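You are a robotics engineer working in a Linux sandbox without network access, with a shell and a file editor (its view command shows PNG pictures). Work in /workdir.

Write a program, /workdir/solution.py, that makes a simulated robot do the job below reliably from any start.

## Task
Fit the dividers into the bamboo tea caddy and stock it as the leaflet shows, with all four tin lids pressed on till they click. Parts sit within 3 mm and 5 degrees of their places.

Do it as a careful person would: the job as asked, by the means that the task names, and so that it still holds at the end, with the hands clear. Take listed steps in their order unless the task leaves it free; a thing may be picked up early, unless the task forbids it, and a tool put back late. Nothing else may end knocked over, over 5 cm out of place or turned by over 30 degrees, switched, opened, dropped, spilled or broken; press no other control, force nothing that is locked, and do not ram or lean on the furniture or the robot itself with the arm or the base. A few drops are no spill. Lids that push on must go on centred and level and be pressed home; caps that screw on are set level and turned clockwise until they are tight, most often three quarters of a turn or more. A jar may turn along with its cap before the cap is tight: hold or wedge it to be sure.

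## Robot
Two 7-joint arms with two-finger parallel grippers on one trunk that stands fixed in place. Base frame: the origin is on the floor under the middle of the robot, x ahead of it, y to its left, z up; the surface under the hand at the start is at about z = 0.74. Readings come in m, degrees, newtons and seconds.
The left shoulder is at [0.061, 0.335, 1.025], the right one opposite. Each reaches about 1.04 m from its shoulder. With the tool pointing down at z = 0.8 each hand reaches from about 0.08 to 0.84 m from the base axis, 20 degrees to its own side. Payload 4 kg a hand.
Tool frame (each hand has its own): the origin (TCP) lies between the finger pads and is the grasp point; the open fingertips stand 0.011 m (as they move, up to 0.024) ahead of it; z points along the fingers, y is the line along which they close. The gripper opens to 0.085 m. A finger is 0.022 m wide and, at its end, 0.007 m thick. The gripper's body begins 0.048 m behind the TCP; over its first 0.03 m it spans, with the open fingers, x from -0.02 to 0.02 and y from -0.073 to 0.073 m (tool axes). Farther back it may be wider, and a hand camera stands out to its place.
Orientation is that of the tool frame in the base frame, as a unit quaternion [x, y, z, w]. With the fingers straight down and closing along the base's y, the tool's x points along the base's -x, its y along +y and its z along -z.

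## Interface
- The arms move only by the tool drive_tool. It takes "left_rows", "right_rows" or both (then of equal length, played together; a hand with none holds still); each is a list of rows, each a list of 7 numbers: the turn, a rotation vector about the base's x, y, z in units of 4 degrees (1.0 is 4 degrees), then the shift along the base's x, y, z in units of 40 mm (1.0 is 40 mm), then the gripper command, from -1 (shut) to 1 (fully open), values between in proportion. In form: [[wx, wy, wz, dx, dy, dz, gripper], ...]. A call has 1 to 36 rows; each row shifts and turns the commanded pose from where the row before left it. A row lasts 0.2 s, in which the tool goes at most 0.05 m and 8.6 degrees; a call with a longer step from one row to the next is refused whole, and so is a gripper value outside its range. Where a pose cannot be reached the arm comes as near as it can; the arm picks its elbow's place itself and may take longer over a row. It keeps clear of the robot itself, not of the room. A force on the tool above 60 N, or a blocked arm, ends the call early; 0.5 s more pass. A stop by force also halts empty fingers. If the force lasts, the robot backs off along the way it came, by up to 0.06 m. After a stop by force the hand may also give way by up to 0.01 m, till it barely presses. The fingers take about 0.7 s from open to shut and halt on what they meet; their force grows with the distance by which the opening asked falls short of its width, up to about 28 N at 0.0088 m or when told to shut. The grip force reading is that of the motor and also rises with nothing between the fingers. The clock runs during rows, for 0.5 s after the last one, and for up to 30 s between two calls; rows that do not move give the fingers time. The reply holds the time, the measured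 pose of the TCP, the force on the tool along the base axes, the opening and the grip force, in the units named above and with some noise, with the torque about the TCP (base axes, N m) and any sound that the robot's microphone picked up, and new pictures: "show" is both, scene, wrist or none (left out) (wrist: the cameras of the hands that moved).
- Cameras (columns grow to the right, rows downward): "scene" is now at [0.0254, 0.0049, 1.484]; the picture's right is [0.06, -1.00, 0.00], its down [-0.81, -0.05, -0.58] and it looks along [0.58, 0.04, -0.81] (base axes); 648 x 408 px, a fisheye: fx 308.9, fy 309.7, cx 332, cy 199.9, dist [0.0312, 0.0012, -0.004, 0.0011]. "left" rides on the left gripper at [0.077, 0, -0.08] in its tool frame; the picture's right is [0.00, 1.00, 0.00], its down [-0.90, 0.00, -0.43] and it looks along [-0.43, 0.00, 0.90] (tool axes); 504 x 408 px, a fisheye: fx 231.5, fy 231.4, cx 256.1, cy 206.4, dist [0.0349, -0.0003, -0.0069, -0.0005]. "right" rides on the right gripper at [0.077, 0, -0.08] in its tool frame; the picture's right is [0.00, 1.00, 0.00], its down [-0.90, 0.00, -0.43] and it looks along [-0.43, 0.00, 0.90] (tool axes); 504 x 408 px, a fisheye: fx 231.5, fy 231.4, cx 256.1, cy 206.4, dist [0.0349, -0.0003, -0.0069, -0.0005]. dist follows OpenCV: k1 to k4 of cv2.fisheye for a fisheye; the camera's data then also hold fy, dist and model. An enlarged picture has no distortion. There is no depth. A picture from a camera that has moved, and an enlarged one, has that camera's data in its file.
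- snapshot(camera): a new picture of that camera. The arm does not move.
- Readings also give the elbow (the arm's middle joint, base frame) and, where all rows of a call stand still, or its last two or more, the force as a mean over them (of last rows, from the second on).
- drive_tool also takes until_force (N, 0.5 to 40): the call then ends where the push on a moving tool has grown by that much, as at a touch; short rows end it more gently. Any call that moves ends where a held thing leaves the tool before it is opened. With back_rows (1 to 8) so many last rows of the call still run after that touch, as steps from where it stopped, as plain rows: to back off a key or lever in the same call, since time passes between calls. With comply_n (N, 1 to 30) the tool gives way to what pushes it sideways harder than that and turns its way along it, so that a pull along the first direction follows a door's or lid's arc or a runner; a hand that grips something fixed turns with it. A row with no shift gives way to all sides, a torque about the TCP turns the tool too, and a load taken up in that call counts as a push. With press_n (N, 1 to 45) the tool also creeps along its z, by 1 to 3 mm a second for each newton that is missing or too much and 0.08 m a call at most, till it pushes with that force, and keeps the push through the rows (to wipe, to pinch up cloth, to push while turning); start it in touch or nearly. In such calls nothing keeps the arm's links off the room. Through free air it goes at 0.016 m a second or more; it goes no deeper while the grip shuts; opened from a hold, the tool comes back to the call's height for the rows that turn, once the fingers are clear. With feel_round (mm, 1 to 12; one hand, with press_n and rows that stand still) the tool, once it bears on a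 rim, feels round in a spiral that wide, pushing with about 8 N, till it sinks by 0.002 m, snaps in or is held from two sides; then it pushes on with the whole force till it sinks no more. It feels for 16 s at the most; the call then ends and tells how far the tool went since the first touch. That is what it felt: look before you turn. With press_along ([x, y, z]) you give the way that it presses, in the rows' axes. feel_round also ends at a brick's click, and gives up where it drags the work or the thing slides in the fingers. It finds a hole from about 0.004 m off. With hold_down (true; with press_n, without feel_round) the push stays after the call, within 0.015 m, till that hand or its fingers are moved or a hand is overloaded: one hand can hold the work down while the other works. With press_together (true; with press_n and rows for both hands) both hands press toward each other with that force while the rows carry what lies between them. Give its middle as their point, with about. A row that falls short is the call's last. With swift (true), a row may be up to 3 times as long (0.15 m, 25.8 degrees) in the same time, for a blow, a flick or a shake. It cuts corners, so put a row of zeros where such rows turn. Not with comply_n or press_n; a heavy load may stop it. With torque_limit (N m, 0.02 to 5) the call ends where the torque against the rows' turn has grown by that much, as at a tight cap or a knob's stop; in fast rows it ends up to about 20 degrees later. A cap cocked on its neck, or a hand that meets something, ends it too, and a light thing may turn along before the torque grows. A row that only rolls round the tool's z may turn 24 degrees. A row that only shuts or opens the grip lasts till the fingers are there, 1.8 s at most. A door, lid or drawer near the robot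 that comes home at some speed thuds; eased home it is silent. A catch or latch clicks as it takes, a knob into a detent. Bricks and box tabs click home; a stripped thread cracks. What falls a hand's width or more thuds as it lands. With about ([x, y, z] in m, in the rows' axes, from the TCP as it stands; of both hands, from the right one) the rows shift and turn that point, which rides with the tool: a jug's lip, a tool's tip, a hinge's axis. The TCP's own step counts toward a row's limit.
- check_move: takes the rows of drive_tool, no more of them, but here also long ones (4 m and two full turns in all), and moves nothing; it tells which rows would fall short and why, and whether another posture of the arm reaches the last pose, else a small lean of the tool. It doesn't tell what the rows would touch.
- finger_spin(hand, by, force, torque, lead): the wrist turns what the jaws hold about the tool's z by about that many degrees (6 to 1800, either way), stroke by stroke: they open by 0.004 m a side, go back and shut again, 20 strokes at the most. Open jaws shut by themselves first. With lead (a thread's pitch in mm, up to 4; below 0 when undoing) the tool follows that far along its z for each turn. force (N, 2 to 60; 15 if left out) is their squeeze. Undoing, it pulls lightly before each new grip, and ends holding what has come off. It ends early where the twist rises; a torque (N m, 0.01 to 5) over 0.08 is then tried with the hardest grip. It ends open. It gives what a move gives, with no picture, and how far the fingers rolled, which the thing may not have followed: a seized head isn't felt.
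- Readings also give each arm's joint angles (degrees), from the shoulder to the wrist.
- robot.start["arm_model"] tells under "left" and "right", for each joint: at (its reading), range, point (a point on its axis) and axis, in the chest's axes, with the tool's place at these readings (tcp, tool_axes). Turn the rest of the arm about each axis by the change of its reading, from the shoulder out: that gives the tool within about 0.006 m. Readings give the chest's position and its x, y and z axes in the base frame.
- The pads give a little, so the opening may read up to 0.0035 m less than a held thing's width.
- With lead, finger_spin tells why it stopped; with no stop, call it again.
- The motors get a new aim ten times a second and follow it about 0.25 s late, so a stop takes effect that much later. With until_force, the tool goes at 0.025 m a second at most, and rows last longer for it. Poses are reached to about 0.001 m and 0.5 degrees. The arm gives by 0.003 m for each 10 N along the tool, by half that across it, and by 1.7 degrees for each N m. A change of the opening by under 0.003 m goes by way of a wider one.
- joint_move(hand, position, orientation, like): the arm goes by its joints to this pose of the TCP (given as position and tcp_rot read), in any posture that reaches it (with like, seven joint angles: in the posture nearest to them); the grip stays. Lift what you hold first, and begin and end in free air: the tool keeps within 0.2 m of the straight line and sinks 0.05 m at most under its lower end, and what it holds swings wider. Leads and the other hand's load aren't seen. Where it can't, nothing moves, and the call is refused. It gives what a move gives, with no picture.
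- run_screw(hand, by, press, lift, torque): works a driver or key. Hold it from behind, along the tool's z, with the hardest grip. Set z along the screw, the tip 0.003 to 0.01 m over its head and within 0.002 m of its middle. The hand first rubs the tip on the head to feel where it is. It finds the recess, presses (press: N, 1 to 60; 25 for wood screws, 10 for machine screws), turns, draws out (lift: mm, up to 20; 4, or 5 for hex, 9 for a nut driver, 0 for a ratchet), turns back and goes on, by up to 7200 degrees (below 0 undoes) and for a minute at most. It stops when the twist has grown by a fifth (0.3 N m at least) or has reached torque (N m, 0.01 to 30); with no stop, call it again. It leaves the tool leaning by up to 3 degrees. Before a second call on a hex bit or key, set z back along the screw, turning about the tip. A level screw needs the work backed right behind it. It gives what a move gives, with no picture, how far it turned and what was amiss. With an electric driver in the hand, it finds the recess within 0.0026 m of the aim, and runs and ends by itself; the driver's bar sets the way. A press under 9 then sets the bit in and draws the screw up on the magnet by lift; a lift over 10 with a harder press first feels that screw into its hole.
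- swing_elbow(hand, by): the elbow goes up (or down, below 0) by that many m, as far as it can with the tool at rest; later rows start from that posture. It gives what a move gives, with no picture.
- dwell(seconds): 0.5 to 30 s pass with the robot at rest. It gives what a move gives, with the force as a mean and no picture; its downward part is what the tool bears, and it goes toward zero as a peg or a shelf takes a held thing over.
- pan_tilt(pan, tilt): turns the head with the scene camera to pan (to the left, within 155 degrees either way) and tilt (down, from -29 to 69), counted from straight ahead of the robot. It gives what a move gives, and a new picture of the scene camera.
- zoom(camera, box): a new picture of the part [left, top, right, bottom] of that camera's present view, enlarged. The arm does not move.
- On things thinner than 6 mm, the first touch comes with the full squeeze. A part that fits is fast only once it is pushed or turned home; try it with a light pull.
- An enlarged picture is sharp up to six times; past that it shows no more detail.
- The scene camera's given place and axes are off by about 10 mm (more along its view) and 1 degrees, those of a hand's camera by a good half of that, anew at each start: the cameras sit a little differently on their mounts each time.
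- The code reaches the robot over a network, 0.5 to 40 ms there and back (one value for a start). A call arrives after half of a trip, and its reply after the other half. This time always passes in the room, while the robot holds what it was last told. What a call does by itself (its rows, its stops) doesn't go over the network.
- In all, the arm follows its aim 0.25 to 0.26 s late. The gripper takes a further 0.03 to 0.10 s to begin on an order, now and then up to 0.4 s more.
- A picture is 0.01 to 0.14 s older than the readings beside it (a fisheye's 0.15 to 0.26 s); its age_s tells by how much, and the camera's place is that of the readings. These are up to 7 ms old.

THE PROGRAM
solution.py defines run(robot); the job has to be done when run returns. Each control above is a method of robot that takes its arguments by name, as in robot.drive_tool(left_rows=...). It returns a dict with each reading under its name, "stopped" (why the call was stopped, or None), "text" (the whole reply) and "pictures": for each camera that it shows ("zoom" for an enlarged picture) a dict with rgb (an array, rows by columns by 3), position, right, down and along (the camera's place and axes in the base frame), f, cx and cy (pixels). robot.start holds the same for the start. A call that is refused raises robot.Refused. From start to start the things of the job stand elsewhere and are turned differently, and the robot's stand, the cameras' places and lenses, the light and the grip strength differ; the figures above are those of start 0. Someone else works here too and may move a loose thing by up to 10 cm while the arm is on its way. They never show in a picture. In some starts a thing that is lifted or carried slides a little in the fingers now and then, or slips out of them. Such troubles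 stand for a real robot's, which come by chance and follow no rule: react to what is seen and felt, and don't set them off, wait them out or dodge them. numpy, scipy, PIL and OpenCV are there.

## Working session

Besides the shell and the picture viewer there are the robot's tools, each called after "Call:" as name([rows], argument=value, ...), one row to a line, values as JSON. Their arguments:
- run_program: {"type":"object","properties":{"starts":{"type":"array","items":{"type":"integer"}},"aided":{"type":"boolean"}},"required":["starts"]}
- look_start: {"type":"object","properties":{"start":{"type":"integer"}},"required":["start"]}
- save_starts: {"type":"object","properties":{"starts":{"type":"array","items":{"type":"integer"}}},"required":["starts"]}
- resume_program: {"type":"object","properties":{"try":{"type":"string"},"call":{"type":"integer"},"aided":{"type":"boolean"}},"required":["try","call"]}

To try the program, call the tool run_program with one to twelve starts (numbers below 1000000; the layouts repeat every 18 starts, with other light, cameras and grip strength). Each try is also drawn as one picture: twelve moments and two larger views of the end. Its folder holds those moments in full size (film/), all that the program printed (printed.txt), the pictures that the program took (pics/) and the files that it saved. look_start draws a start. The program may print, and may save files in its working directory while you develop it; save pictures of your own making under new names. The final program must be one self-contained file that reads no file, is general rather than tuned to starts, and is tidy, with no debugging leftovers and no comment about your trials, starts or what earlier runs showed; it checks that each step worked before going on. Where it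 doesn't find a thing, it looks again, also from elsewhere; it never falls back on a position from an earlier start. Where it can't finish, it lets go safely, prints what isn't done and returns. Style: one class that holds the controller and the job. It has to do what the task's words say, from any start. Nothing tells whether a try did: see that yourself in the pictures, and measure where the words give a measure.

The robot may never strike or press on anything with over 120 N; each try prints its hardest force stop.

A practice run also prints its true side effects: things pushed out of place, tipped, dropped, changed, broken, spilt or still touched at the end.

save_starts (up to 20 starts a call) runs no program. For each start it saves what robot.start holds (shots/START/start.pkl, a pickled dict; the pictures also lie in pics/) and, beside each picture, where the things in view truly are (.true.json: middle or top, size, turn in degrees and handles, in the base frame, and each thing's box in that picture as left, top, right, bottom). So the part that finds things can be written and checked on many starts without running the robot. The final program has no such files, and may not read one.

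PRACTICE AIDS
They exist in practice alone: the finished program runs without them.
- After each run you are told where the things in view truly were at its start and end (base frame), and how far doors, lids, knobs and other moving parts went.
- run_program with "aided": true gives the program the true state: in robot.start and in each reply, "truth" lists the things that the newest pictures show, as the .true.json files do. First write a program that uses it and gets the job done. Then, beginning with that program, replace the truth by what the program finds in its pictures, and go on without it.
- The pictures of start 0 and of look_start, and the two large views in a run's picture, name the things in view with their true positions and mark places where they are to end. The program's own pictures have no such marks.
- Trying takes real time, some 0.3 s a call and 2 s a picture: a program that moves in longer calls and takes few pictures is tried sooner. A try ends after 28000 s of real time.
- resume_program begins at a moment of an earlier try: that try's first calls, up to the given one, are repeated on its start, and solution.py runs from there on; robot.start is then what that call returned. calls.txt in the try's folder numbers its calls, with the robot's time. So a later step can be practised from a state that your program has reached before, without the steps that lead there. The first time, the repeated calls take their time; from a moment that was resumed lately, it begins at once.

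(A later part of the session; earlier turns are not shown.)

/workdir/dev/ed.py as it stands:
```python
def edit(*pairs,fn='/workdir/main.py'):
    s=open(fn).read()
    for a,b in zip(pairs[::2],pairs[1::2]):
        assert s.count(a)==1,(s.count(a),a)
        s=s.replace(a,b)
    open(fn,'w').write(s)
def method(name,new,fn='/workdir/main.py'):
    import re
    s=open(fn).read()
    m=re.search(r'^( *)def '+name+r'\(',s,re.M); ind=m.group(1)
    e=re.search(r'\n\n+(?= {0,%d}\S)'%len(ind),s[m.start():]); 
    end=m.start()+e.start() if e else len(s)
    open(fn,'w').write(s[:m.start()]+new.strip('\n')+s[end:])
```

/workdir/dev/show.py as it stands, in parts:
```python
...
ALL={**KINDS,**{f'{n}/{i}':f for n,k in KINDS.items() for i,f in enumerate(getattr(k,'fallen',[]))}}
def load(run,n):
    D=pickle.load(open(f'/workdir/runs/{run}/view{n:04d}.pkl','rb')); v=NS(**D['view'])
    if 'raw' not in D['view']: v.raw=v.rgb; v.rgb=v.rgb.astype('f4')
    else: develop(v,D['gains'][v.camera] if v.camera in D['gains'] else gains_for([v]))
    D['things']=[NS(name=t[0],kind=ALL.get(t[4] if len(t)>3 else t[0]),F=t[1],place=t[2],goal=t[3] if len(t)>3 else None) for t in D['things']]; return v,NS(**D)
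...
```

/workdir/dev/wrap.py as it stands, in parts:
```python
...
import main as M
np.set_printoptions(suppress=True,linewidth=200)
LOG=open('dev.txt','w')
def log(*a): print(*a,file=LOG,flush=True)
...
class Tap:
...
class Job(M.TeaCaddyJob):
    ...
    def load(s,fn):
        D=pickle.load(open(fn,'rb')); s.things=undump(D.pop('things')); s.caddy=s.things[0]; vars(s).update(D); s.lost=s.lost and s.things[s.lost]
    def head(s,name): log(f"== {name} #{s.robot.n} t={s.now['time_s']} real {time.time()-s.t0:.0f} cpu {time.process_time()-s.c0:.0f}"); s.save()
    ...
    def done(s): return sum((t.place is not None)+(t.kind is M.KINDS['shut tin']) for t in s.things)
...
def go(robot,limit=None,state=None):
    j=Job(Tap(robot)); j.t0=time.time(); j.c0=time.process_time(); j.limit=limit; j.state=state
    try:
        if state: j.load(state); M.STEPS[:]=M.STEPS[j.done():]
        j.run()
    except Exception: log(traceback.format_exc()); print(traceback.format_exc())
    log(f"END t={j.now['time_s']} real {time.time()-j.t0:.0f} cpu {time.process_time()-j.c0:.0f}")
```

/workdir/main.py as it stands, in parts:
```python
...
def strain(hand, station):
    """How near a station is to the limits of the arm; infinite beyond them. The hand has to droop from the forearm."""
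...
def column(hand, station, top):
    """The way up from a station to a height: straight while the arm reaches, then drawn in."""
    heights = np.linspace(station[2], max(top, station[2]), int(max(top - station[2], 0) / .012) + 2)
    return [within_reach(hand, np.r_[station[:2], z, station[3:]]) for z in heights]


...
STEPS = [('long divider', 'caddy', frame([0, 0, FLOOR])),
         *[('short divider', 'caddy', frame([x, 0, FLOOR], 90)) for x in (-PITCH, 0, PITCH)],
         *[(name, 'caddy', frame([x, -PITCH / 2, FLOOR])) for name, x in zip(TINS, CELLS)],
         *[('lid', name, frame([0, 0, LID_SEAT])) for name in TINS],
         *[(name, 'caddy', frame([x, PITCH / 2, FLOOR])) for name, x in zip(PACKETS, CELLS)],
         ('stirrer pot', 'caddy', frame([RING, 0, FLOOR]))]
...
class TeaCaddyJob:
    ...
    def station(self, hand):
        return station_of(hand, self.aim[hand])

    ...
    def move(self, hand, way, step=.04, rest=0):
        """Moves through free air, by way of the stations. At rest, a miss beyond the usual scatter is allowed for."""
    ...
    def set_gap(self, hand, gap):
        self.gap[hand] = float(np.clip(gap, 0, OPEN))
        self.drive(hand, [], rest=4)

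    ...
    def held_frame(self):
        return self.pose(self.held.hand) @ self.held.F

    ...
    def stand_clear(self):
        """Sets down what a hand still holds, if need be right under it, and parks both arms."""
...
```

```bash
cd /workdir/dev; python - <<'E'
from ed import *
edit("np.set_printoptions(suppress=True,linewidth=200)","np.set_printoptions(suppress=True,linewidth=200)\nM.tilt_of=lambda F:np.degrees(np.arccos(min(F[2,2],1)))",fn='wrap.py')
edit("def load(run,n):","tilt_of=lambda F:np.degrees(np.arccos(min(F[2,2],1)))\ndef load(run,n):",fn='show.py')
E
cat > stress.py <<'E'
"""development only: the whole job, letting go of some parts in mid-air to practise the recovery"""
from wrap import *
import os
class Stress(Job):
    def stock(s,parts,base,place):
        s.step+=1; s.due=s.step in s.drops
        try: super().stock(parts,base,place)
        except LookupError:
            log(traceback.format_exc()); print('FAILED',parts[0].name); lost=s.lost; s.stand_clear()
            if lost is None or lost.kind.family in('divider','tin'): raise
            s.things=[t for t in s.things if t is not lost]; s.lost=None
    def put(s,base,place):
        if not s.due: return super().put(base,place)
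        s.due=False; h=s.held.hand; t=s.held.thing; r=s.rng
        s.move(h,[s.station(h)+.015*M.LIFT],.008)
        way=M.column(h,s.station(h),s.station(h)[2]+r.uniform(.07,.125)); s.move(h,way[1:],.02)
        st=way[-1]+[0,0,0,0,r.uniform(-20,10),r.uniform(-5,5)]
        if M.strain(h,st)<np.inf: s.move(h,[st],.02)
        t.F=s.held_frame(); s.held=None; s.lost=t; s.set_gap(h,t.kind.width+.008); s.head('dropped '+t.name)
        raise RuntimeError('DEV drop of '+t.name)
def go(robot,sets,state=None):
    j=Stress(Tap(robot)); j.t0=time.time(); j.c0=time.process_time(); j.limit=None; j.state=state
    n=int(os.getcwd().split('start')[-1]); j.rng=np.random.default_rng(n); j.drops=sets[n]; j.step=-1
    try:
        if state: j.load(state); j.step+=j.done(); M.STEPS[:]=M.STEPS[j.done():]
        j.run()
    except Exception: log(traceback.format_exc()); print(traceback.format_exc())
    log(f"END t={j.now['time_s']} real {time.time()-j.t0:.0f} cpu {time.process_time()-j.c0:.0f}")
E
cd ..; cat > solution.py <<'E'
import sys
sys.path.insert(0,'/workdir/dev')
import stress
def run(robot):
    stress.go(robot,{217:[3,8,9,10,13,16],223:[1,5,9,10,11,14],226:[0,7,8,9,11,16],229:[2,6,8,10,11,12],231:[3,4,8,9,10,15],225:[0,7,9,10,11,16]})
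E
python -c "
import sys; sys.path.insert(0,'dev'); import os; os.chdir('tmp'); sys.path.insert(0,'/workdir/dev'); import stress"
```

```text
(no output)
```

Call:
run_program(starts=[217,223,226,229,231,225], aided=true)

```text
start 217: the program ran to its end; ended at 1764 s after 781 calls; force stops 0; side effects: none; picture: runs/025_start217/film.png
truly, at the start (base frame, m): bamboo tea caddy middle [0.677, 0.02, 0.762], turned -96.0 degrees; long divider middle [0.597, 0.448, 0.766], turned 1.0 degrees; short divider middle [0.598, 0.41, 0.766], turned -89.0 degrees; short divider middle [0.599, 0.372, 0.766], turned -89.0 degrees; short divider middle [0.6, 0.334, 0.766], turned -89.0 degrees; black coffee tin middle [0.593, -0.298, 0.775], turned 158.0 degrees; blue sugar tin middle [0.688, -0.318, 0.775], turned -165.0 degrees; orange cocoa tin middle [0.491, -0.392, 0.775], turned -79.0 degrees; pink whitener tin middle [0.727, -0.527, 0.771], turned 160.0 degrees; red tea packet middle [0.518, 0.009, 0.797], turned 0.0 degrees; green tea packet middle [0.87, -0.429, 0.797], turned -79.0 degrees; yellow tea packet middle [0.686, 0.277, 0.801], turned -130.0 degrees; purple tea packet middle [0.72, -0.23, 0.801], turned -90.0 degrees; stirrer pot middle [0.812, 0.316, 0.789], turned -87.0 degrees; tin lid middle [0.499, -0.544, 0.752], turned 18.0 degrees; tin lid middle [0.484, -0.279, 0.756], turned 103.0 degrees
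truly, at the end (base frame, m): bamboo tea caddy middle [0.68, 0.02, 0.762], turned -97.0 degrees; long divider middle [0.684, 0.049, 0.77], turned -97.0 degrees; short divider middle [0.692, 0.117, 0.77], turned -96.0 degrees; short divider middle [0.684, 0.048, 0.77], turned -97.0 degrees; short divider middle [0.676, -0.02, 0.77], turned -97.0 degrees; black coffee tin middle [0.661, 0.154, 0.779], turned -179.0 degrees; blue sugar tin middle [0.654, 0.087, 0.779], turned -127.0 degrees; orange cocoa tin middle [0.646, 0.019, 0.779], turned 4.0 degrees; pink whitener tin middle [0.638, -0.051, 0.779], turned -147.0 degrees; red tea packet middle [0.73, 0.147, 0.805], turned -6.0 degrees; green tea packet middle [0.722, 0.079, 0.805], turned 173.0 degrees; yellow tea packet middle [0.714, 0.01, 0.805], turned 174.0 degrees; purple tea packet middle [0.707, -0.058, 0.805], turned -7.0 degrees; stirrer pot middle [0.876, 0.306, 0.76], turned -99.0 degrees; tin lid middle [0.654, 0.087, 0.816], turned 86.0 degrees; tin lid middle [0.646, 0.019, 0.816], turned 100.0 degrees
Trying again: DEV drop of short divider.
Trying again: the fingers missed the short divider.
Trying again: the fingers missed the short divider.
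Trying again: DEV drop of lid.
Trying again: DEV drop of lid.
Trying again: DEV drop of lid.
Trying again: DEV drop of green packet.
Trying again: DEV drop of stirrer pot.
FAILED stirrer pot

start 223: the program ran to its end; ended at 869 s after 218 calls; force stops 0; side effects: none; picture: runs/025_start223/film.png
truly, at the start (base frame, m): bamboo tea caddy middle [0.593, 0.052, 0.762], turned -91.0 degrees; long divider middle [0.575, 0.488, 0.766], turned 0.0 degrees; short divider middle [0.575, 0.45, 0.766], turned -90.0 degrees; short divider middle [0.575, 0.412, 0.766], turned -90.0 degrees; short divider middle [0.575, 0.374, 0.766], turned -90.0 degrees; black coffee tin middle [0.461, -0.216, 0.775], turned -94.0 degrees; blue sugar tin middle [0.695, -0.178, 0.775], turned 86.0 degrees; orange cocoa tin middle [0.564, -0.23, 0.775], turned -23.0 degrees; pink whitener tin middle [0.682, -0.46, 0.771], turned -1.0 degrees; red tea packet middle [0.635, -0.333, 0.801], turned -4.0 degrees; green tea packet middle [0.842, -0.332, 0.797], turned 19.0 degrees; yellow tea packet middle [0.522, 0.603, 0.797], turned -157.0 degrees; purple tea packet middle [0.838, -0.215, 0.797], turned -110.0 degrees; stirrer pot middle [0.43, 0.188, 0.789], turned -174.0 degrees; tin lid middle [0.56, -0.446, 0.752], turned 17.0 degrees; tin lid middle [0.414, -0.092, 0.752], turned 97.0 degrees
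truly, at the end (base frame, m): bamboo tea caddy middle [0.593, 0.052, 0.762], turned -91.0 degrees; long divider middle [0.582, 0.49, 0.758], turned 1.0 degrees; short divider middle [0.568, 0.448, 0.766], turned -90.0 degrees; short divider middle [0.575, 0.412, 0.766], turned -90.0 degrees; short divider middle [0.575, 0.374, 0.766], turned -90.0 degrees; black coffee tin middle [0.461, -0.216, 0.775], turned -94.0 degrees; blue sugar tin middle [0.695, -0.178, 0.775], turned 86.0 degrees; orange cocoa tin middle [0.564, -0.23, 0.775], turned -23.0 degrees; pink whitener tin middle [0.682, -0.46, 0.771], turned -1.0 degrees; red tea packet middle [0.635, -0.333, 0.801], turned -4.0 degrees; green tea packet middle [0.842, -0.332, 0.797], turned 19.0 degrees; yellow tea packet middle [0.522, 0.603, 0.797], turned -157.0 degrees; purple tea packet middle [0.838, -0.215, 0.797], turned -110.0 degrees; stirrer pot middle [0.43, 0.188, 0.789], turned -174.0 degrees; tin lid middle [0.56, -0.446, 0.752], turned 17.0 degrees; tin lid middle [0.414, -0.092, 0.752], turned 97.0 degrees
Trying again: the long divider slipped out of the fingers.
Trying again: there was no way to bring the long divider.
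Trying again: there was no way to bring the long divider.
Trying again: there was no way to bring the long divider.
Trying again: there was no way to bring the long divider.
Trying again: there was no way to bring the long divider.
Trying again: there was no way to bring the long divider.
Trying again: there was no way to bring the long divider.
Trying again: there was no way to bring the long divider.
Trying again: there was no way to bring the long divider.
Trying again: there was no way to bring the long divider.
Trying again: there was no way to bring the long divider.
FAILED long divider
Stopped: 12 tries failed. Not done: long divider, short divider, short divider, short divider, black tin, blue tin, orange tin, pink tin, lid, lid, lid, lid, red packet, green packet, yellow packet, purple packet, stirrer pot, the last check

start 226: the program ran to its end; ended at 2058 s after 814 calls; force stops 0; side effects: tea stirrers on the floor; picture: runs/025_start226/film.png
truly, at the start (base frame, m): bamboo tea caddy middle [0.641, 0.152, 0.762], turned -82.0 degrees; long divider middle [0.609, 0.58, 0.766], turned 0.0 degrees; short divider middle [0.609, 0.542, 0.766], turned -90.0 degrees; short divider middle [0.609, 0.504, 0.766], turned -90.0 degrees; short divider middle [0.609, 0.466, 0.766], turned -90.0 degrees; black coffee tin middle [0.595, -0.253, 0.775], turned -90.0 degrees; blue sugar tin middle [0.526, -0.081, 0.775], turned -83.0 degrees; orange cocoa tin middle [0.909, -0.165, 0.771], turned 165.0 degrees; pink whitener tin middle [0.594, -0.36, 0.771], turned 65.0 degrees; red tea packet middle [0.746, -0.152, 0.801], turned -165.0 degrees; green tea packet middle [0.651, -0.153, 0.801], turned 60.0 degrees; yellow tea packet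 middle [0.869, 0.493, 0.797], turned -24.0 degrees; purple tea packet middle [0.702, -0.245, 0.801], turned -14.0 degrees; stirrer pot middle [0.685, 0.69, 0.789], turned -11.0 degrees; tin lid middle [0.511, -0.237, 0.755], turned -24.0 degrees; tin lid middle [0.706, -0.378, 0.752], turned -179.0 degrees
truly, at the end (base frame, m): bamboo tea caddy middle [0.643, 0.152, 0.762], turned -82.0 degrees; long divider middle [0.639, 0.181, 0.77], turned -82.0 degrees; short divider middle [0.649, 0.113, 0.77], turned -82.0 degrees; short divider middle [0.639, 0.181, 0.77], turned -81.0 degrees; short divider middle [0.629, 0.249, 0.77], turned -82.0 degrees; black coffee tin middle [0.59, 0.279, 0.779], turned -97.0 degrees; blue sugar tin middle [0.599, 0.21, 0.779], turned -104.0 degrees; orange cocoa tin middle [0.609, 0.142, 0.779], turned -143.0 degrees; pink whitener tin middle [0.619, 0.073, 0.779], turned 149.0 degrees; red tea packet middle [0.658, 0.289, 0.805], turned -172.0 degrees; green tea packet middle [0.668, 0.22, 0.805], turned 8.0 degrees; yellow tea packet middle [0.677, 0.152, 0.805], turned -82.0 degrees; purple tea packet middle [0.687, 0.084, 0.805], turned 98.0 degrees; stirrer pot middle [-0.008, 1.274, 0.02], turned 72.0 degrees; tin lid middle [0.609, 0.142, 0.816], turned -2.0 degrees; tin lid middle [0.619, 0.073, 0.816], turned -139.0 degrees
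Trying again: DEV drop of long divider.
Trying again: there was no way to bring the long divider.
Trying again: there was no way to bring the long divider.
Trying again: there was no way to bring the long divider.
Trying again: there was no way to bring the long divider.
Trying again: there was no way to bring the long divider.
Trying again: there was no way to bring the long divider.
Trying again: there was no way to bring the long divider.
Trying again: there was no way to bring the long divider.
Trying again: DEV drop of pink tin.
Trying again: DEV drop of lid.
Trying again: DEV drop of lid.
Trying again: DEV drop of lid.
Trying again: DEV drop of stirrer pot.
FAILED stirrer pot

start 229: the program ran to its end; ended at 800 s after 265 calls; force stops 0; side effects: none; picture: runs/025_start229/film.png
truly, at the start (base frame, m): bamboo tea caddy middle [0.568, 0.004, 0.762], turned -91.0 degrees; long divider middle [0.552, 0.463, 0.766], turned 0.0 degrees; short divider middle [0.552, 0.425, 0.766], turned -90.0 degrees; short divider middle [0.553, 0.387, 0.766], turned -90.0 degrees; short divider middle [0.553, 0.349, 0.766], turned -90.0 degrees; black coffee tin middle [0.523, -0.365, 0.775], turned -139.0 degrees; blue sugar tin middle [0.386, -0.031, 0.771], turned 70.0 degrees; orange cocoa tin middle [0.529, -0.27, 0.775], turned 21.0 degrees; pink whitener tin middle [0.721, -0.517, 0.771], turned 147.0 degrees; red tea packet middle [0.63, -0.32, 0.801], turned -90.0 degrees; green tea packet middle [0.863, -0.274, 0.797], turned 21.0 degrees; yellow tea packet middle [0.671, 0.283, 0.801], turned -90.0 degrees; purple tea packet middle [0.43, -0.315, 0.801], turned 91.0 degrees; stirrer pot middle [0.412, 0.186, 0.789], turned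 -93.0 degrees; tin lid middle [0.5, -0.531, 0.752], turned 31.0 degrees; tin lid middle [0.408, -0.237, 0.755], turned -90.0 degrees
truly, at the end (base frame, m): bamboo tea caddy middle [0.568, 0.004, 0.762], turned -91.0 degrees; long divider middle [0.568, 0.032, 0.77], turned -92.0 degrees; short divider middle [0.552, 0.425, 0.766], turned -90.0 degrees; short divider middle [0.595, 0.407, 0.766], turned -96.0 degrees; short divider middle [0.571, 0.101, 0.77], turned -91.0 degrees; black coffee tin middle [0.523, -0.365, 0.775], turned -139.0 degrees; blue sugar tin middle [0.386, -0.031, 0.771], turned 70.0 degrees; orange cocoa tin middle [0.529, -0.27, 0.775], turned 21.0 degrees; pink whitener tin middle [0.721, -0.517, 0.771], turned 147.0 degrees; red tea packet middle [0.63, -0.32, 0.801], turned -90.0 degrees; green tea packet middle [0.863, -0.274, 0.797], turned 21.0 degrees; yellow tea packet middle [0.671, 0.283, 0.801], turned -90.0 degrees; purple tea packet middle [0.43, -0.315, 0.801], turned 91.0 degrees; stirrer pot middle [0.412, 0.186, 0.789], turned -93.0 degrees; tin lid middle [0.5, -0.531, 0.752], turned 31.0 degrees; tin lid middle [0.408, -0.237, 0.755], turned -90.0 degrees
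Trying again: DEV drop of short divider.
Trying again: there was no way to bring the short divider.
Trying again: there was no way to bring the short divider.
Trying again: there was no way to bring the short divider.
Trying again: there was no way to bring the short divider.
Trying again: there was no way to bring the short divider.
Trying again: there was no way to bring the short divider.
Trying again: there was no way to bring the short divider.
Trying again: there was no way to bring the short divider.
Trying again: there was no way to bring the short divider.
Trying again: there was no way to bring the short divider.
Trying again: there was no way to bring the short divider.
FAILED short divider
Stopped: 12 tries failed. Not done: short divider, short divider, black tin, blue tin, orange tin, pink tin, lid, lid, lid, lid, red packet, green packet, yellow packet, purple packet, stirrer pot, the last check

start 231: the program ran to its end; ended at 1767 s after 747 calls; force stops 0; side effects: none; picture: runs/025_start231/film.png
truly, at the start (base frame, m): bamboo tea caddy middle [0.66, 0.061, 0.762], turned -90.0 degrees; long divider middle [0.639, 0.519, 0.766], turned -3.0 degrees; short divider middle [0.637, 0.481, 0.766], turned -93.0 degrees; short divider middle [0.635, 0.443, 0.766], turned -93.0 degrees; short divider middle [0.633, 0.405, 0.766], turned -93.0 degrees; black coffee tin middle [0.741, -0.356, 0.775], turned 26.0 degrees; blue sugar tin middle [0.821, -0.208, 0.771], turned 140.0 degrees; orange cocoa tin middle [0.545, -0.465, 0.771], turned 94.0 degrees; pink whitener tin middle [0.638, -0.488, 0.771], turned -100.0 degrees; red tea packet middle [0.705, -0.262, 0.801], turned -173.0 degrees; green tea packet middle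 [0.516, -0.341, 0.801], turned 163.0 degrees; yellow tea packet middle [0.673, 0.338, 0.801], turned -87.0 degrees; purple tea packet middle [0.783, 0.082, 0.797], turned 88.0 degrees; stirrer pot middle [0.591, 0.323, 0.793], turned 144.0 degrees; tin lid middle [0.5, -0.195, 0.756], turned 173.0 degrees; tin lid middle [0.487, -0.051, 0.752], turned 132.0 degrees
truly, at the end (base frame, m): bamboo tea caddy middle [0.664, 0.06, 0.762], turned -89.0 degrees; long divider middle [0.664, 0.089, 0.77], turned -89.0 degrees; short divider middle [0.663, 0.158, 0.77], turned -89.0 degrees; short divider middle [0.664, 0.089, 0.77], turned -89.0 degrees; short divider middle [0.664, 0.02, 0.77], turned -89.0 degrees; black coffee tin middle [0.628, 0.192, 0.779], turned -11.0 degrees; blue sugar tin middle [0.629, 0.122, 0.779], turned -174.0 degrees; orange cocoa tin middle [0.63, 0.054, 0.779], turned -160.0 degrees; pink whitener tin middle [0.631, -0.014, 0.779], turned -10.0 degrees; red tea packet middle [0.697, 0.193, 0.805], turned -180.0 degrees; green tea packet middle [0.698, 0.124, 0.805], turned 91.0 degrees; yellow tea packet middle [0.771, 0.269, 0.776], turned -134.0 degrees; purple tea packet middle [0.783, 0.082, 0.797], turned 88.0 degrees; stirrer pot middle [0.591, 0.323, 0.793], turned 144.0 degrees; tin lid middle [0.631, -0.014, 0.816], turned -171.0 degrees; tin lid middle [0.628, 0.192, 0.816], turned -167.0 degrees
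Trying again: DEV drop of yellow packet.
Trying again: DEV drop of black tin.
Trying again: DEV drop of lid.
Trying again: DEV drop of lid.
Trying again: DEV drop of lid.
Trying again: there was no way to bring the yellow packet.
Trying again: there was no way to bring the yellow packet.
Trying again: there was no way to bring the yellow packet.
Trying again: there was no way to bring the yellow packet.
Trying again: there was no way to bring the yellow packet.
Trying again: there was no way to bring the yellow packet.
Trying again: there was no way to bring the yellow packet.
Trying again: there was no way to bring the yellow packet.
Trying again: there was no way to bring the yellow packet.
Trying again: there was no way to bring the yellow packet.
Trying again: there was no way to bring the yellow packet.
Trying again: there was no way to bring the yellow packet.
FAILED yellow packet
Stopped: 12 tries failed. Not done: yellow packet, purple packet, stirrer pot, the last check

start 225: the program ran to its end; ended at 755 s after 296 calls; force stops 0; side effects: none; picture: runs/025_start225/film.png
truly, at the start (base frame, m): bamboo tea caddy middle [0.47, 0.048, 0.762], turned 167.0 degrees; long divider middle [0.475, 0.438, 0.766], turned 0.0 degrees; short divider middle [0.475, 0.4, 0.766], turned -90.0 degrees; short divider middle [0.475, 0.362, 0.766], turned -90.0 degrees; short divider middle [0.475, 0.324, 0.766], turned -90.0 degrees; black coffee tin middle [0.4, -0.529, 0.771], turned 40.0 degrees; blue sugar tin middle [0.487, -0.127, 0.771], turned -17.0 degrees; orange cocoa tin middle [0.447, -0.279, 0.775], turned -86.0 degrees; pink whitener tin middle [0.311, -0.152, 0.771], turned -53.0 degrees; red tea packet middle [0.423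, -0.392, 0.801], turned 92.0 degrees; green tea packet middle [0.76, -0.349, 0.797], turned -62.0 degrees; yellow tea packet middle [0.593, 0.257, 0.801], turned -90.0 degrees; purple tea packet middle [0.591, -0.526, 0.797], turned 179.0 degrees; stirrer pot middle [0.794, 0.359, 0.789], turned -85.0 degrees; tin lid middle [0.346, -0.318, 0.756], turned -177.0 degrees; tin lid middle [0.358, -0.237, 0.755], turned -90.0 degrees
truly, at the end (base frame, m): bamboo tea caddy middle [0.471, 0.048, 0.762], turned 166.0 degrees; long divider middle [0.498, 0.041, 0.77], turned -14.0 degrees; short divider middle [0.565, 0.024, 0.77], turned 167.0 degrees; short divider middle [0.498, 0.04, 0.77], turned 167.0 degrees; short divider middle [0.431, 0.057, 0.77], turned 167.0 degrees; black coffee tin middle [0.607, 0.051, 0.779], turned 131.0 degrees; blue sugar tin middle [0.544, -0.147, 0.771], turned -75.0 degrees; orange cocoa tin middle [0.447, -0.279, 0.775], turned -86.0 degrees; pink whitener tin middle [0.311, -0.152, 0.771], turned -53.0 degrees; red tea packet middle [0.423, -0.392, 0.801], turned 92.0 degrees; green tea packet middle [0.76, -0.349, 0.797], turned -62.0 degrees; yellow tea packet middle [0.593, 0.257, 0.801], turned -90.0 degrees; purple tea packet middle [0.591, -0.526, 0.797], turned 179.0 degrees; stirrer pot middle [0.794, 0.359, 0.789], turned -85.0 degrees; tin lid middle [0.346, -0.318, 0.756], turned -177.0 degrees; tin lid middle [0.358, -0.237, 0.755], turned -90.0 degrees
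Trying again: DEV drop of long divider.
Trying again: the blue tin slipped out of the fingers.
FAILED blue tin
Stopped: the blue tin is nowhere to be seen. Not done: blue tin, orange tin, pink tin, lid, lid, lid, lid, red packet, green packet, yellow packet, purple packet, stirrer pot, the last check
```

```bash
cd /workdir; for s in 225 223 229; do echo "######## $s"; grep -E '^== drop|!!|LOST|FOUND|Error|via|meeting|reach|left the tool' runs/025_start$s/dev.txt | cut -c1-260 | head -28; done
```

```text
######## 225
== dropped long divider #64 t=161.7 real 451 cpu 89
  !! Trying again: DEV drop of long divider.
  LOST at [471.6 443.0 863.4 | -0.9 6.9 4.9]
  LOST truth [('long divider', [0.468, 0.438, 0.766], 0.0, 0)]
  FOUND True long divider [468.0 438.6 742.3 | 179.0 0.1 -0.2] TRUE-err [-0.1  0.5 -1.7] yaw -1.0 tilt 0 [67, 69, 71, 73, 75] cpu 33
  !! Trying again: the blue tin slipped out of the fingers.
  LOST at [488.0 -126.4 883.3 | -44.7 -0.1 0.2]
  LOST truth [('blue sugar tin', [0.545, -0.131, 0.778], -61.0, 169)]
     #220 t=500.2 drive_tool {} ([0.4874, -0.1261, 0.9498], [-0.7, -0.3, -0.5], 0.048) stopped in row 2 (left hand): the held thing left the tool 
  FOUND False blue tin [488.0 -126.4 883.3 | -44.7 -0.1 0.2] TRUE-err [-56.1  20.6 143.3] yaw 0.0 tilt 180 [224, 226, 228, 233, 235] cpu 14
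  FOUND True blue tin/0 [546.4 -143.0 738.4 | -3.1 -1.4 0.0] TRUE-err [ 1.7  4.1 -4.1] yaw -18.1 tilt 180 [238, 241, 243, 245, 250, 253, 255, 257] cpu 26
  FOUND False blue tin/0 [546.4 -143.0 738.4 | -3.1 -1.4 0.0] TRUE-err [ 1.7  4.1 -4.1] yaw -18.1 tilt 180 [259, 261, 263, 265, 267] cpu 13
  FOUND False blue tin/0 [546.4 -143.0 738.4 | -3.1 -1.4 0.0] TRUE-err [ 1.7  4.1 -4.1] yaw -18.1 tilt 180 [272, 274, 276, 280, 285, 287, 289, 295] cpu 24
    raise LookupError(f'the {thing.name} is nowhere to be seen')
LookupError: the blue tin is nowhere to be seen
  !! Stopped: the blue tin is nowhere to be seen. Not done: blue tin, orange tin, pink tin, lid, lid, lid, lid, red packet, green packet, yellow packet, purple packet, stirrer pot, the last check
######## 223
     #63 t=157.4 drive_tool {} ([0.5827, 0.3366, 0.9304], [-0.2, -0.5, -0.3], 0.0) stopped in row 9 (left hand): the held thing left the tool {'heard': 'thud'}
  !! Trying again: the long divider slipped out of the fingers.
  LOST at [582.9 337.0 883.3 | -33.4 0.0 0.5]
  LOST truth [('long divider', [0.582, 0.49, 0.758], 1.0, 90)]
  FOUND True long divider/0 [579.6 490.5 756.1 | 1.8 -0.4 -7.3] TRUE-err [-2.4  0.8  0.6] yaw 0.8 tilt 90 [66, 68, 70, 72, 74] cpu 33
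  FOUND True long divider/0 [581.6 490.0 755.1 | 2.1 -0.4 0.9] TRUE-err [-0.4 -0.  -0.4] yaw 1.1 tilt 90 [76, 78, 80, 82, 84] cpu 36
  FOUND True long divider/0 [581.7 489.9 755.1 | 2.1 -0.4 0.7] TRUE-err [-0.3 -0.1 -0.4] yaw 1.1 tilt 90 [87, 89, 91, 93, 95] cpu 35
  !! Trying again: there was no way to bring the long divider.
  FOUND True long divider/0 [581.6 489.9 755.3 | 2.1 -0.4 -0.0] TRUE-err [-0.4 -0.1 -0.2] yaw 1.1 tilt 90 [100, 102, 104, 106, 108] cpu 36
  !! Trying again: there was no way to bring the long divider.
  FOUND True long divider/0 [581.7 489.9 755.1 | 2.1 -0.4 0.7] TRUE-err [-0.3 -0.1 -0.4] yaw 1.1 tilt 90 [111, 113, 115, 117, 119] cpu 36
  !! Trying again: there was no way to bring the long divider.
  FOUND True long divider/0 [581.7 489.9 754.9 | 2.1 -0.3 2.0] TRUE-err [-0.3 -0.2 -0.6] yaw 1.1 tilt 90 [124, 126, 128, 130, 132] cpu 35
  !! Trying again: there was no way to bring the long divider.
  FOUND True long divider/0 [581.7 489.9 754.9 | 2.1 -0.3 1.1] TRUE-err [-0.3 -0.2 -0.6] yaw 1.1 tilt 90 [135, 137, 139, 141, 143] cpu 34
  !! Trying again: there was no way to bring the long divider.
  FOUND True long divider/0 [581.7 489.9 755.3 | 2.1 -0.4 -0.5] TRUE-err [-0.3 -0.1 -0.2] yaw 1.1 tilt 90 [148, 150, 152, 154, 156] cpu 35
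  !! Trying again: there was no way to bring the long divider.
  FOUND True long divider/0 [581.7 489.9 755.1 | 2.1 -0.4 0.5] TRUE-err [-0.3 -0.1 -0.4] yaw 1.1 tilt 90 [159, 161, 163, 165, 167] cpu 35
  !! Trying again: there was no way to bring the long divider.
  FOUND True long divider/0 [581.6 489.9 755.2 | 2.1 -0.4 1.2] TRUE-err [-0.4 -0.2 -0.3] yaw 1.1 tilt 90 [172, 174, 176, 178, 180] cpu 34
  !! Trying again: there was no way to bring the long divider.
  FOUND True long divider/0 [581.7 490.0 755.1 | 2.1 -0.3 0.9] TRUE-err [-0.3 -0.1 -0.4] yaw 1.1 tilt 90 [183, 185, 187, 189, 191] cpu 34
  !! Trying again: there was no way to bring the long divider.
  FOUND True long divider/0 [581.7 489.9 755.2 | 2.1 -0.4 0.8] TRUE-err [-0.3 -0.1 -0.3] yaw 1.1 tilt 90 [196, 198, 200, 202, 204] cpu 34
  !! Trying again: there was no way to bring the long divider.
  FOUND True long divider/0 [581.5 489.8 755.3 | 2.1 -0.4 0.0] TRUE-err [-0.5 -0.2 -0.2] yaw 1.1 tilt 90 [207, 209, 211, 213, 215] cpu 34
  !! Trying again: there was no way to bring the long divider.
######## 229
== dropped short divider #116 t=259.6 real 519 cpu 92
  !! Trying again: DEV drop of short divider.
  LOST at [559.5 382.9 874.4 | -0.7 -7.6 -5.1]
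  LOST truth [('short divider', [0.552, 0.425, 0.766], -90.0, 0), ('short divider', [0.595, 0.407, 0.766], -96.0, 0), ('short divider', [0.571, 0.101, 0.77], -91.0, 0)]
  FOUND True short divider [596.1 406.7 742.1 | 173.0 -0.2 -0.1] TRUE-err [ 1.1 -0.3 -1.9] yaw -1.0 tilt 0 [119, 121, 123, 125, 127] cpu 17
  FOUND True short divider [595.3 407.5 742.6 | 173.0 -0.6 -0.5] TRUE-err [ 0.5  0.2 -1.4] yaw -1.0 tilt 0 [132, 134, 136, 138, 140] cpu 18
  !! Trying again: there was no way to bring the short divider.
  FOUND True short divider [595.3 407.4 742.8 | 173.0 -0.6 -0.5] TRUE-err [ 0.5  0.2 -1.2] yaw -1.0 tilt 0 [143, 145, 147, 149, 151] cpu 18
  !! Trying again: there was no way to bring the short divider.
  FOUND True short divider [595.4 407.4 742.9 | 173.0 -0.5 -0.5] TRUE-err [ 0.5  0.2 -1.1] yaw -1.0 tilt 0 [156, 158, 160, 162, 164] cpu 17
  !! Trying again: there was no way to bring the short divider.
  FOUND True short divider [595.2 407.5 743.0 | 173.0 -0.7 -0.6] TRUE-err [ 0.5  0.3 -1. ] yaw -1.0 tilt 0 [169, 171, 173, 175, 177] cpu 18
  !! Trying again: there was no way to bring the short divider.
  FOUND True short divider [595.2 407.2 742.8 | 173.0 -0.5 -0.3] TRUE-err [ 0.4  0.1 -1.2] yaw -1.0 tilt 0 [182, 184, 186, 188, 190] cpu 18
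  !! Trying again: there was no way to bring the short divider.
  FOUND True short divider [595.2 407.4 742.7 | 173.0 -0.7 -0.4] TRUE-err [ 0.4  0.2 -1.3] yaw -1.0 tilt 0 [193, 195, 197, 199, 201] cpu 18
  !! Trying again: there was no way to bring the short divider.
  FOUND True short divider [595.2 407.5 742.9 | 172.9 -0.7 -0.6] TRUE-err [ 0.4  0.3 -1.1] yaw -1.1 tilt 0 [206, 208, 210, 212, 214] cpu 17
  !! Trying again: there was no way to bring the short divider.
  FOUND True short divider [595.3 407.5 742.3 | 173.0 -0.6 -0.6] TRUE-err [ 0.6  0.2 -1.7] yaw -1.0 tilt 0 [219, 221, 223, 225, 227] cpu 17
  !! Trying again: there was no way to bring the short divider.
  FOUND True short divider [595.2 407.5 742.9 | 172.9 -0.7 -0.6] TRUE-err [ 0.4  0.3 -1.1] yaw -1.1 tilt 0 [232, 234, 236, 238, 240] cpu 17
  !! Trying again: there was no way to bring the short divider.
  FOUND True short divider [595.2 407.4 742.9 | 173.0 -0.6 -0.6] TRUE-err [ 0.4  0.2 -1.1] yaw -1.0 tilt 0 [243, 245, 247, 249, 251] cpu 18
  !! Trying again: there was no way to bring the short divider.
  FOUND True short divider [595.2 407.4 742.7 | 173.0 -0.8 -0.4] TRUE-err [ 0.5  0.2 -1.3] yaw -1.0 tilt 0 [256, 258, 260, 262, 264] cpu 17
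  !! Trying again: there was no way to bring the short divider.
    raise LookupError(f'{tries} tries failed')
```

```bash
cd /workdir; for s in 217 226 231; do echo "######## $s"; grep -E '^== drop|!!|LOST|FOUND|Error|via|meeting|reach|left the tool' runs/025_start$s/dev.txt | grep -v "DEV drop" | awk '!/no way/ || c++<2' | cut -c1-230 | head -52; done
```

```text
######## 217
== dropped short divider #158 t=332.1 real 557 cpu 95
  LOST at [600.6 336.4 875.4 | 1.8 -1.8 2.1]
  LOST truth [('short divider', [0.691, 0.117, 0.77], -96.0, 0), ('short divider', [0.684, 0.048, 0.77], -96.0, 0), ('short divider', [0.597, 0.315, 0.755], 91.0, 108)]
  FOUND True short divider/0 [597.4 315.0 750.9 | -173.8 1.7 -21.5] TRUE-err [ 0.4 -0.9 -1.8] yaw 5.2 tilt 108 [161, 163, 165, 167, 169] cpu 19
  via left cost 1.8 lean 10 to [ 0.696 -0.023  0.795 -6.591 10.     0.   ]
  !! Trying again: the fingers missed the short divider.
  via left cost 2.8 lean 10 to [ 0.696 -0.023  0.795 -6.591 10.     0.   ]
  !! Trying again: the fingers missed the short divider.
  via left cost 3.8 lean 10 to [ 0.696 -0.023  0.795 -6.591 10.     0.   ]
    meeting 0.26077009201237467 180 [  0.5    0.     0.95 -19.96   1.52 -59.63]
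== dropped lid #337 t=706.4 real 878 cpu 126
  LOST at [486.0 152.9 859.3 | -29.5 9.6 4.6]
  LOST truth [('tin lid', [0.499, -0.544, 0.752], 18.0, 0), ('tin lid', [0.484, -0.279, 0.756], 103.0, 1)]
  FOUND True lid [477.7 163.7 737.6 | -0.1 0.7 -4.9] TRUE-err [ -6.2 443.7  -7. ] yaw 0.0 tilt 1 [342, 344, 346, 348, 350] cpu 8
== dropped lid #391 t=818.6 real 966 cpu 136
  LOST at [707.3 546.1 858.6 | 15.7 -1.5 4.1]
  LOST truth [('tin lid', [0.499, -0.544, 0.752], 18.0, 0), ('tin lid', [0.484, -0.279, 0.756], 103.0, 1)]
  FOUND True lid [709.1 547.4 736.6 | -0.2 5.2 -4.2] TRUE-err [226.2 827.2  -8. ] yaw 0.0 tilt 1 [396, 398, 400, 402, 404] cpu 8
== dropped lid #443 t=922.5 real 1057 cpu 146
  LOST at [488.8 -278.9 829.9 | -14.8 -8.5 2.4]
  LOST truth [('tin lid', [0.654, 0.087, 0.816], 86.0, 0), ('tin lid', [0.5, -0.279, 0.755], 109.0, 0)]
  FOUND True lid [500.3 -278.4 738.4 | -0.0 2.4 -0.3] TRUE-err [ 0.8  0.7 -5.1] yaw 0.0 tilt 0 [448, 450, 452, 454, 456] cpu 7
== dropped green packet #548 t=1132.0 real 1227 cpu 158
  LOST at [878.0 -434.4 874.0 | 8.1 -2.4 -3.6]
  LOST truth [('green tea packet', [0.959, -0.421, 0.768], -79.0, 90)]
  FOUND True green packet/0 [958.9 -420.9 741.0 | 11.2 0.2 0.4] TRUE-err [ 0.  -0.1  0.4] yaw 0.2 tilt 90 [551, 553, 555, 557, 559] cpu 13
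  FOUND True green packet/0 [958.9 -420.3 741.0 | 11.4 0.1 1.1] TRUE-err [0.1 0.2 0.4] yaw 0.4 tilt 90 [562, 564, 566, 568, 570] cpu 12
  via right cost 9.3 lean 30 to [  0.722   0.084   0.856 -96.513  30.      0.   ]
    meeting 1.4662741020340329 0 [  0.5    0.     0.95  71.91  34.31 -12.14]
== dropped stirrer pot #677 t=1416.0 real 1431 cpu 187
  LOST at [813.8 317.7 874.9 | 0.8 -4.2 1.6]
  LOST truth [('stirrer pot', [0.876, 0.306, 0.76], -99.0, 90)]
  FOUND False stirrer pot [813.8 317.7 874.9 | 0.8 -4.2 1.6] TRUE-err [-65.8  10.3 163.7] yaw 0.0 tilt 90 [680, 685, 687, 689, 691] cpu 14
  FOUND True stirrer pot/0 [851.5 310.2 738.9 | -8.9 0.3 0.0] TRUE-err [ 0.3  0.3 -1.2] yaw 0.1 tilt 90 [697, 700, 702, 704, 709, 712, 714, 716] cpu 46
  FOUND False stirrer pot/0 [851.5 310.2 738.9 | -8.9 0.3 0.0] TRUE-err [ 0.3  0.3 -1.2] yaw 0.1 tilt 90 [721, 723, 725, 727, 729] cpu 14
  FOUND True stirrer pot/0 [852.3 310.1 740.0 | -8.5 0.5 0.0] TRUE-err [ 1.2  0.3 -0.2] yaw 0.5 tilt 90 [735, 737, 739, 743, 746, 748, 750, 754] cpu 47
  FOUND False stirrer pot/0 [852.3 310.1 740.0 | -8.5 0.5 0.0] TRUE-err [ 1.2  0.3 -0.2] yaw 0.5 tilt 90 [759, 761, 763, 765, 767] cpu 14
    raise LookupError(f'the {thing.name} is nowhere to be seen')
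LookupError: the stirrer pot is nowhere to be seen
######## 226
== dropped long divider #65 t=156.6 real 445 cpu 91
  LOST at [610.1 583.0 866.7 | 0.3 -1.4 4.7]
  LOST truth [('long divider', [0.615, 0.531, 0.791], 7.0, 90)]
  FOUND True long divider/0 [615.4 532.0 788.5 | -172.4 -0.3 -5.3] TRUE-err [ 0.5 -0.2  0. ] yaw 0.6 tilt 90 [68, 70, 72, 74, 76] cpu 35
  FOUND True long divider/0 [615.2 531.9 787.6 | -172.3 -0.2 1.3] TRUE-err [ 0.2 -0.  -0.9] yaw 0.7 tilt 90 [79, 81, 83, 85, 87] cpu 36
  !! Trying again: there was no way to bring the long divider.
  FOUND True long divider/0 [615.2 531.9 787.5 | -172.3 -0.2 0.9] TRUE-err [ 0.2 -0.1 -1. ] yaw 0.7 tilt 90 [92, 94, 96, 98, 100] cpu 36
  !! Trying again: there was no way to bring the long divider.
  FOUND True long divider/0 [615.1 531.9 787.3 | -172.3 -0.2 1.0] TRUE-err [ 0.1 -0.  -1.2] yaw 0.7 tilt 90 [103, 105, 107, 109, 111] cpu 35
  FOUND True long divider/0 [615.2 531.6 787.5 | -172.3 -0.4 0.3] TRUE-err [ 0.2 -0.3 -1. ] yaw 0.7 tilt 90 [116, 118, 120, 122, 124] cpu 36
  FOUND True long divider/0 [615.1 531.9 787.5 | -172.3 -0.2 0.9] TRUE-err [ 0.1 -0.1 -1. ] yaw 0.7 tilt 90 [127, 129, 131, 133, 135] cpu 35
  FOUND True long divider/0 [615.0 532.0 787.4 | -172.3 -0.2 0.4] TRUE-err [ 0.1  0.  -1.1] yaw 0.7 tilt 90 [140, 142, 144, 146, 148] cpu 34
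  FOUND True long divider/0 [615.0 532.0 787.6 | -172.3 -0.2 0.6] TRUE-err [ 0.  -0.  -0.9] yaw 0.7 tilt 90 [151, 153, 155, 157, 159] cpu 35
  FOUND True long divider/0 [615.1 531.9 787.5 | -172.3 -0.2 1.8] TRUE-err [ 0.1 -0.1 -1. ] yaw 0.7 tilt 90 [164, 166, 168, 170, 172] cpu 35
  via left cost 8.0 lean 30 to [ 0.639  0.172  0.796 98.168 30.     0.   ]
    meeting 0.9830855827184165 0 [  0.5    0.     0.95 -41.28  35.64 -56.04]
== dropped pink tin #379 t=1055.7 real 1462 cpu 428
  LOST at [593.9 -365.3 870.6 | -1.0 1.7 -4.3]
  LOST truth [('pink whitener tin', [0.55, -0.393, 0.771], 65.0, 0)]
  FOUND True pink tin [549.6 -393.7 739.6 | -0.0 1.4 -0.9] TRUE-err [ 0.4 -0.2 -0.4] yaw 0.0 tilt 0 [382, 384, 386, 388, 390] cpu 13
== dropped lid #424 t=1155.7 real 1535 cpu 444
  LOST at [469.1 198.2 849.5 | -15.1 18.9 2.6]
  LOST truth [('tin lid', [0.511, -0.237, 0.755], -24.0, 0), ('tin lid', [0.706, -0.378, 0.752], -179.0, 0)]
  FOUND True lid [498.0 187.9 738.7 | 0.0 2.5 -0.1] TRUE-err [-12.5 424.9  -4.8] yaw 0.0 tilt 0 [429, 431, 433, 435, 437] cpu 8
== dropped lid #476 t=1260.8 real 1605 cpu 454
  LOST at [491.0 186.5 856.6 | 0.0 10.2 0.5]
  LOST truth [('tin lid', [0.511, -0.237, 0.755], -24.0, 0), ('tin lid', [0.706, -0.378, 0.752], -179.0, 0)]
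  FOUND True lid [485.4 183.2 738.0 | -0.1 4.4 -2.0] TRUE-err [-24.7 420.6  -5.6] yaw 0.0 tilt 0 [481, 484, 486, 488, 490] cpu 8
== dropped lid #559 t=1429.1 real 1725 cpu 465
  LOST at [697.0 -378.0 864.7 | -0.1 13.9 0.8]
  LOST truth [('tin lid', [0.609, 0.142, 0.816], -2.0, 0), ('tin lid', [0.701, -0.378, 0.752], -176.0, 0)]
  FOUND True lid [702.1 -377.1 736.8 | 0.0 0.8 2.6] TRUE-err [ 1.2  0.4 -3.8] yaw 0.0 tilt 0 [564, 566, 568, 570, 572] cpu 7
== dropped stirrer pot #715 t=1764.0 real 1944 cpu 478
  LOST at [684.5 693.8 851.2 | 31.0 -2.8 3.7]
  LOST truth [('stirrer pot', [0.002, 1.166, 0.034], 61.0, 86)]
  FOUND False stirrer pot [684.5 693.8 851.2 | 31.0 -2.8 3.7] TRUE-err [ 692.1 -584.1  880. ] yaw 0.0 tilt 90 [718, 720, 722, 724, 726] cpu 14
  FOUND False stirrer pot [684.5 693.8 851.2 | 31.0 -2.8 3.7] TRUE-err [ 692.1 -584.1  880. ] yaw 0.0 tilt 90 [732, 735, 737, 739, 744, 747, 749, 751] cpu 47
  FOUND False stirrer pot [684.5 693.8 851.2 | 31.0 -2.8 3.7] TRUE-err [ 692.1 -584.1  880. ] yaw 0.0 tilt 90 [756, 758, 760, 764, 767, 769, 771, 775] cpu 47
    raise LookupError(f'the {thing.name} is nowhere to be seen')
LookupError: the stirrer pot is nowhere to be seen
######## 231
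== dropped yellow packet #144 t=315.4 real 523 cpu 96
  LOST at [683.8 330.7 861.0 | 3.9 -5.7 -3.3]
  LOST truth [('yellow tea packet', [0.771, 0.269, 0.776], -134.0, 95)]
  FOUND True yellow packet/0 [770.0 272.7 749.4 | -43.1 7.0 6.0] TRUE-err [-0.5 -0.6  0.4] yaw 0.9 tilt 95 [147, 149, 151, 153, 155] cpu 14
  FOUND True yellow packet/0 [769.8 272.0 749.1 | -43.0 6.3 5.6] TRUE-err [-0.8 -1.   0.2] yaw 1.0 tilt 95 [158, 160, 162, 164, 166] cpu 13
== dropped black tin #223 t=480.3 real 693 cpu 126
  LOST at [738.4 -361.2 849.4 | 44.8 3.5 -0.5]
  LOST truth [('black coffee tin', [0.741, -0.357, 0.775], 34.0, 0)]
  FOUND False black tin [738.4 -361.2 849.4 | 44.8 3.5 -0.5] TRUE-err [ -1.4  -2.6 105.4] yaw 0.0 tilt 0 [226, 228, 230, 232, 234] cpu 14
  FOUND True black tin [742.6 -357.6 741.9 | 0.0 -2.2 -1.7] TRUE-err [ 0.4  0.4 -2.1] yaw 0.0 tilt 0 [237, 240, 242, 244, 249, 252, 254, 256] cpu 27
  FOUND True black tin [741.0 -357.4 741.7 | 0.0 -0.1 -0.6] TRUE-err [-0.1 -0.  -2.3] yaw 0.0 tilt 0 [258, 260, 262, 264, 266] cpu 14
== dropped lid #371 t=829.0 real 1025 cpu 190
  LOST at [511.0 101.1 858.8 | -29.3 15.7 5.0]
  LOST truth [('tin lid', [0.5, -0.195, 0.756], 173.0, 1), ('tin lid', [0.487, -0.051, 0.752], 132.0, 0)]
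  FOUND True lid [512.6 103.1 737.0 | -0.0 2.0 -1.7] TRUE-err [ 26.1 154.5  -3.5] yaw 0.0 tilt 0 [376, 378, 380, 382, 384] cpu 8
== dropped lid #427 t=944.3 real 1119 cpu 201
  LOST at [498.7 371.5 840.0 | 0.0 7.8 3.3]
  LOST truth [('tin lid', [0.5, -0.195, 0.756], 173.0, 1), ('tin lid', [0.628, 0.192, 0.816], -167.0, 0)]
  FOUND True lid [517.1 370.5 742.7 | -0.0 3.5 -2.3] TRUE-err [-110.2  179.   -61.8] yaw 0.0 tilt 0 [432, 437, 439, 441, 443] cpu 8
== dropped lid #482 t=1056.9 real 1207 cpu 212
  LOST at [506.9 369.7 837.3 | 15.3 17.0 3.0]
  LOST truth [('tin lid', [0.5, -0.195, 0.756], 173.0, 1), ('tin lid', [0.628, 0.192, 0.816], -167.0, 0)]
  FOUND True lid [504.4 362.8 742.9 | -0.0 2.7 -1.4] TRUE-err [-123.1  171.1  -61.6] yaw 0.0 tilt 0 [487, 490, 492, 494, 496] cpu 7
  FOUND True yellow packet/0 [769.8 271.9 749.1 | -43.1 6.2 5.4] TRUE-err [-0.8 -1.   0.2] yaw 0.9 tilt 95 [605, 607, 609, 611, 613] cpu 13
  !! Trying again: there was no way to bring the yellow packet.
  FOUND True yellow packet/0 [769.4 271.4 749.0 | -43.1 6.2 4.8] TRUE-err [-1.  -1.3  0.1] yaw 0.9 tilt 95 [618, 620, 622, 624, 626] cpu 12
  !! Trying again: there was no way to bring the yellow packet.
  FOUND True yellow packet/0 [769.7 271.6 749.0 | -43.0 6.0 5.2] TRUE-err [-0.9 -1.1  0.1] yaw 1.0 tilt 95 [629, 631, 633, 635, 637] cpu 12
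  FOUND True yellow packet/0 [769.9 271.9 749.0 | -43.0 6.2 5.5] TRUE-err [-0.8 -1.   0.1] yaw 1.0 tilt 95 [642, 644, 646, 648, 650] cpu 12
  FOUND True yellow packet/0 [769.3 271.1 748.3 | -43.1 6.1 4.6] TRUE-err [-1.1 -1.4 -0.6] yaw 0.9 tilt 95 [653, 655, 657, 659, 661] cpu 13
  FOUND True yellow packet/0 [769.8 271.9 748.9 | -43.1 6.2 5.3] TRUE-err [-0.8 -1.   0. ] yaw 0.9 tilt 95 [666, 668, 670, 672, 674] cpu 12
  FOUND True yellow packet/0 [770.1 271.7 749.2 | -43.0 6.0 5.6] TRUE-err [-0.7 -1.1  0.3] yaw 1.0 tilt 95 [677, 679, 681, 683, 685] cpu 12
  FOUND True yellow packet/0 [769.6 271.7 749.2 | -43.0 6.2 5.1] TRUE-err [-0.9 -1.1  0.3] yaw 1.0 tilt 95 [690, 692, 694, 696, 698] cpu 13
  FOUND True yellow packet/0 [769.8 271.5 748.8 | -43.1 5.8 5.2] TRUE-err [-0.8 -1.3 -0.1] yaw 0.9 tilt 95 [701, 703, 705, 707, 709] cpu 13
  FOUND True yellow packet/0 [769.8 271.8 749.5 | -43.0 6.1 5.4] TRUE-err [-0.8 -1.1  0.6] yaw 1.0 tilt 95 [714, 716, 718, 720, 722] cpu 13
  FOUND True yellow packet/0 [769.7 271.6 749.0 | -43.1 6.1 5.1] TRUE-err [-0.8 -1.1  0.1] yaw 0.9 tilt 95 [725, 727, 729, 731, 733] cpu 12
  FOUND True yellow packet/0 [769.9 271.7 749.2 | -43.0 6.1 5.4] TRUE-err [-0.8 -1.1  0.4] yaw 1.0 tilt 95 [738, 740, 742, 744, 746] cpu 12
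    raise LookupError(f'{tries} tries failed')
LookupError: 12 tries failed
  !! Stopped: 12 tries failed. Not done: yellow packet, purple packet, stirrer pot, the last check
```

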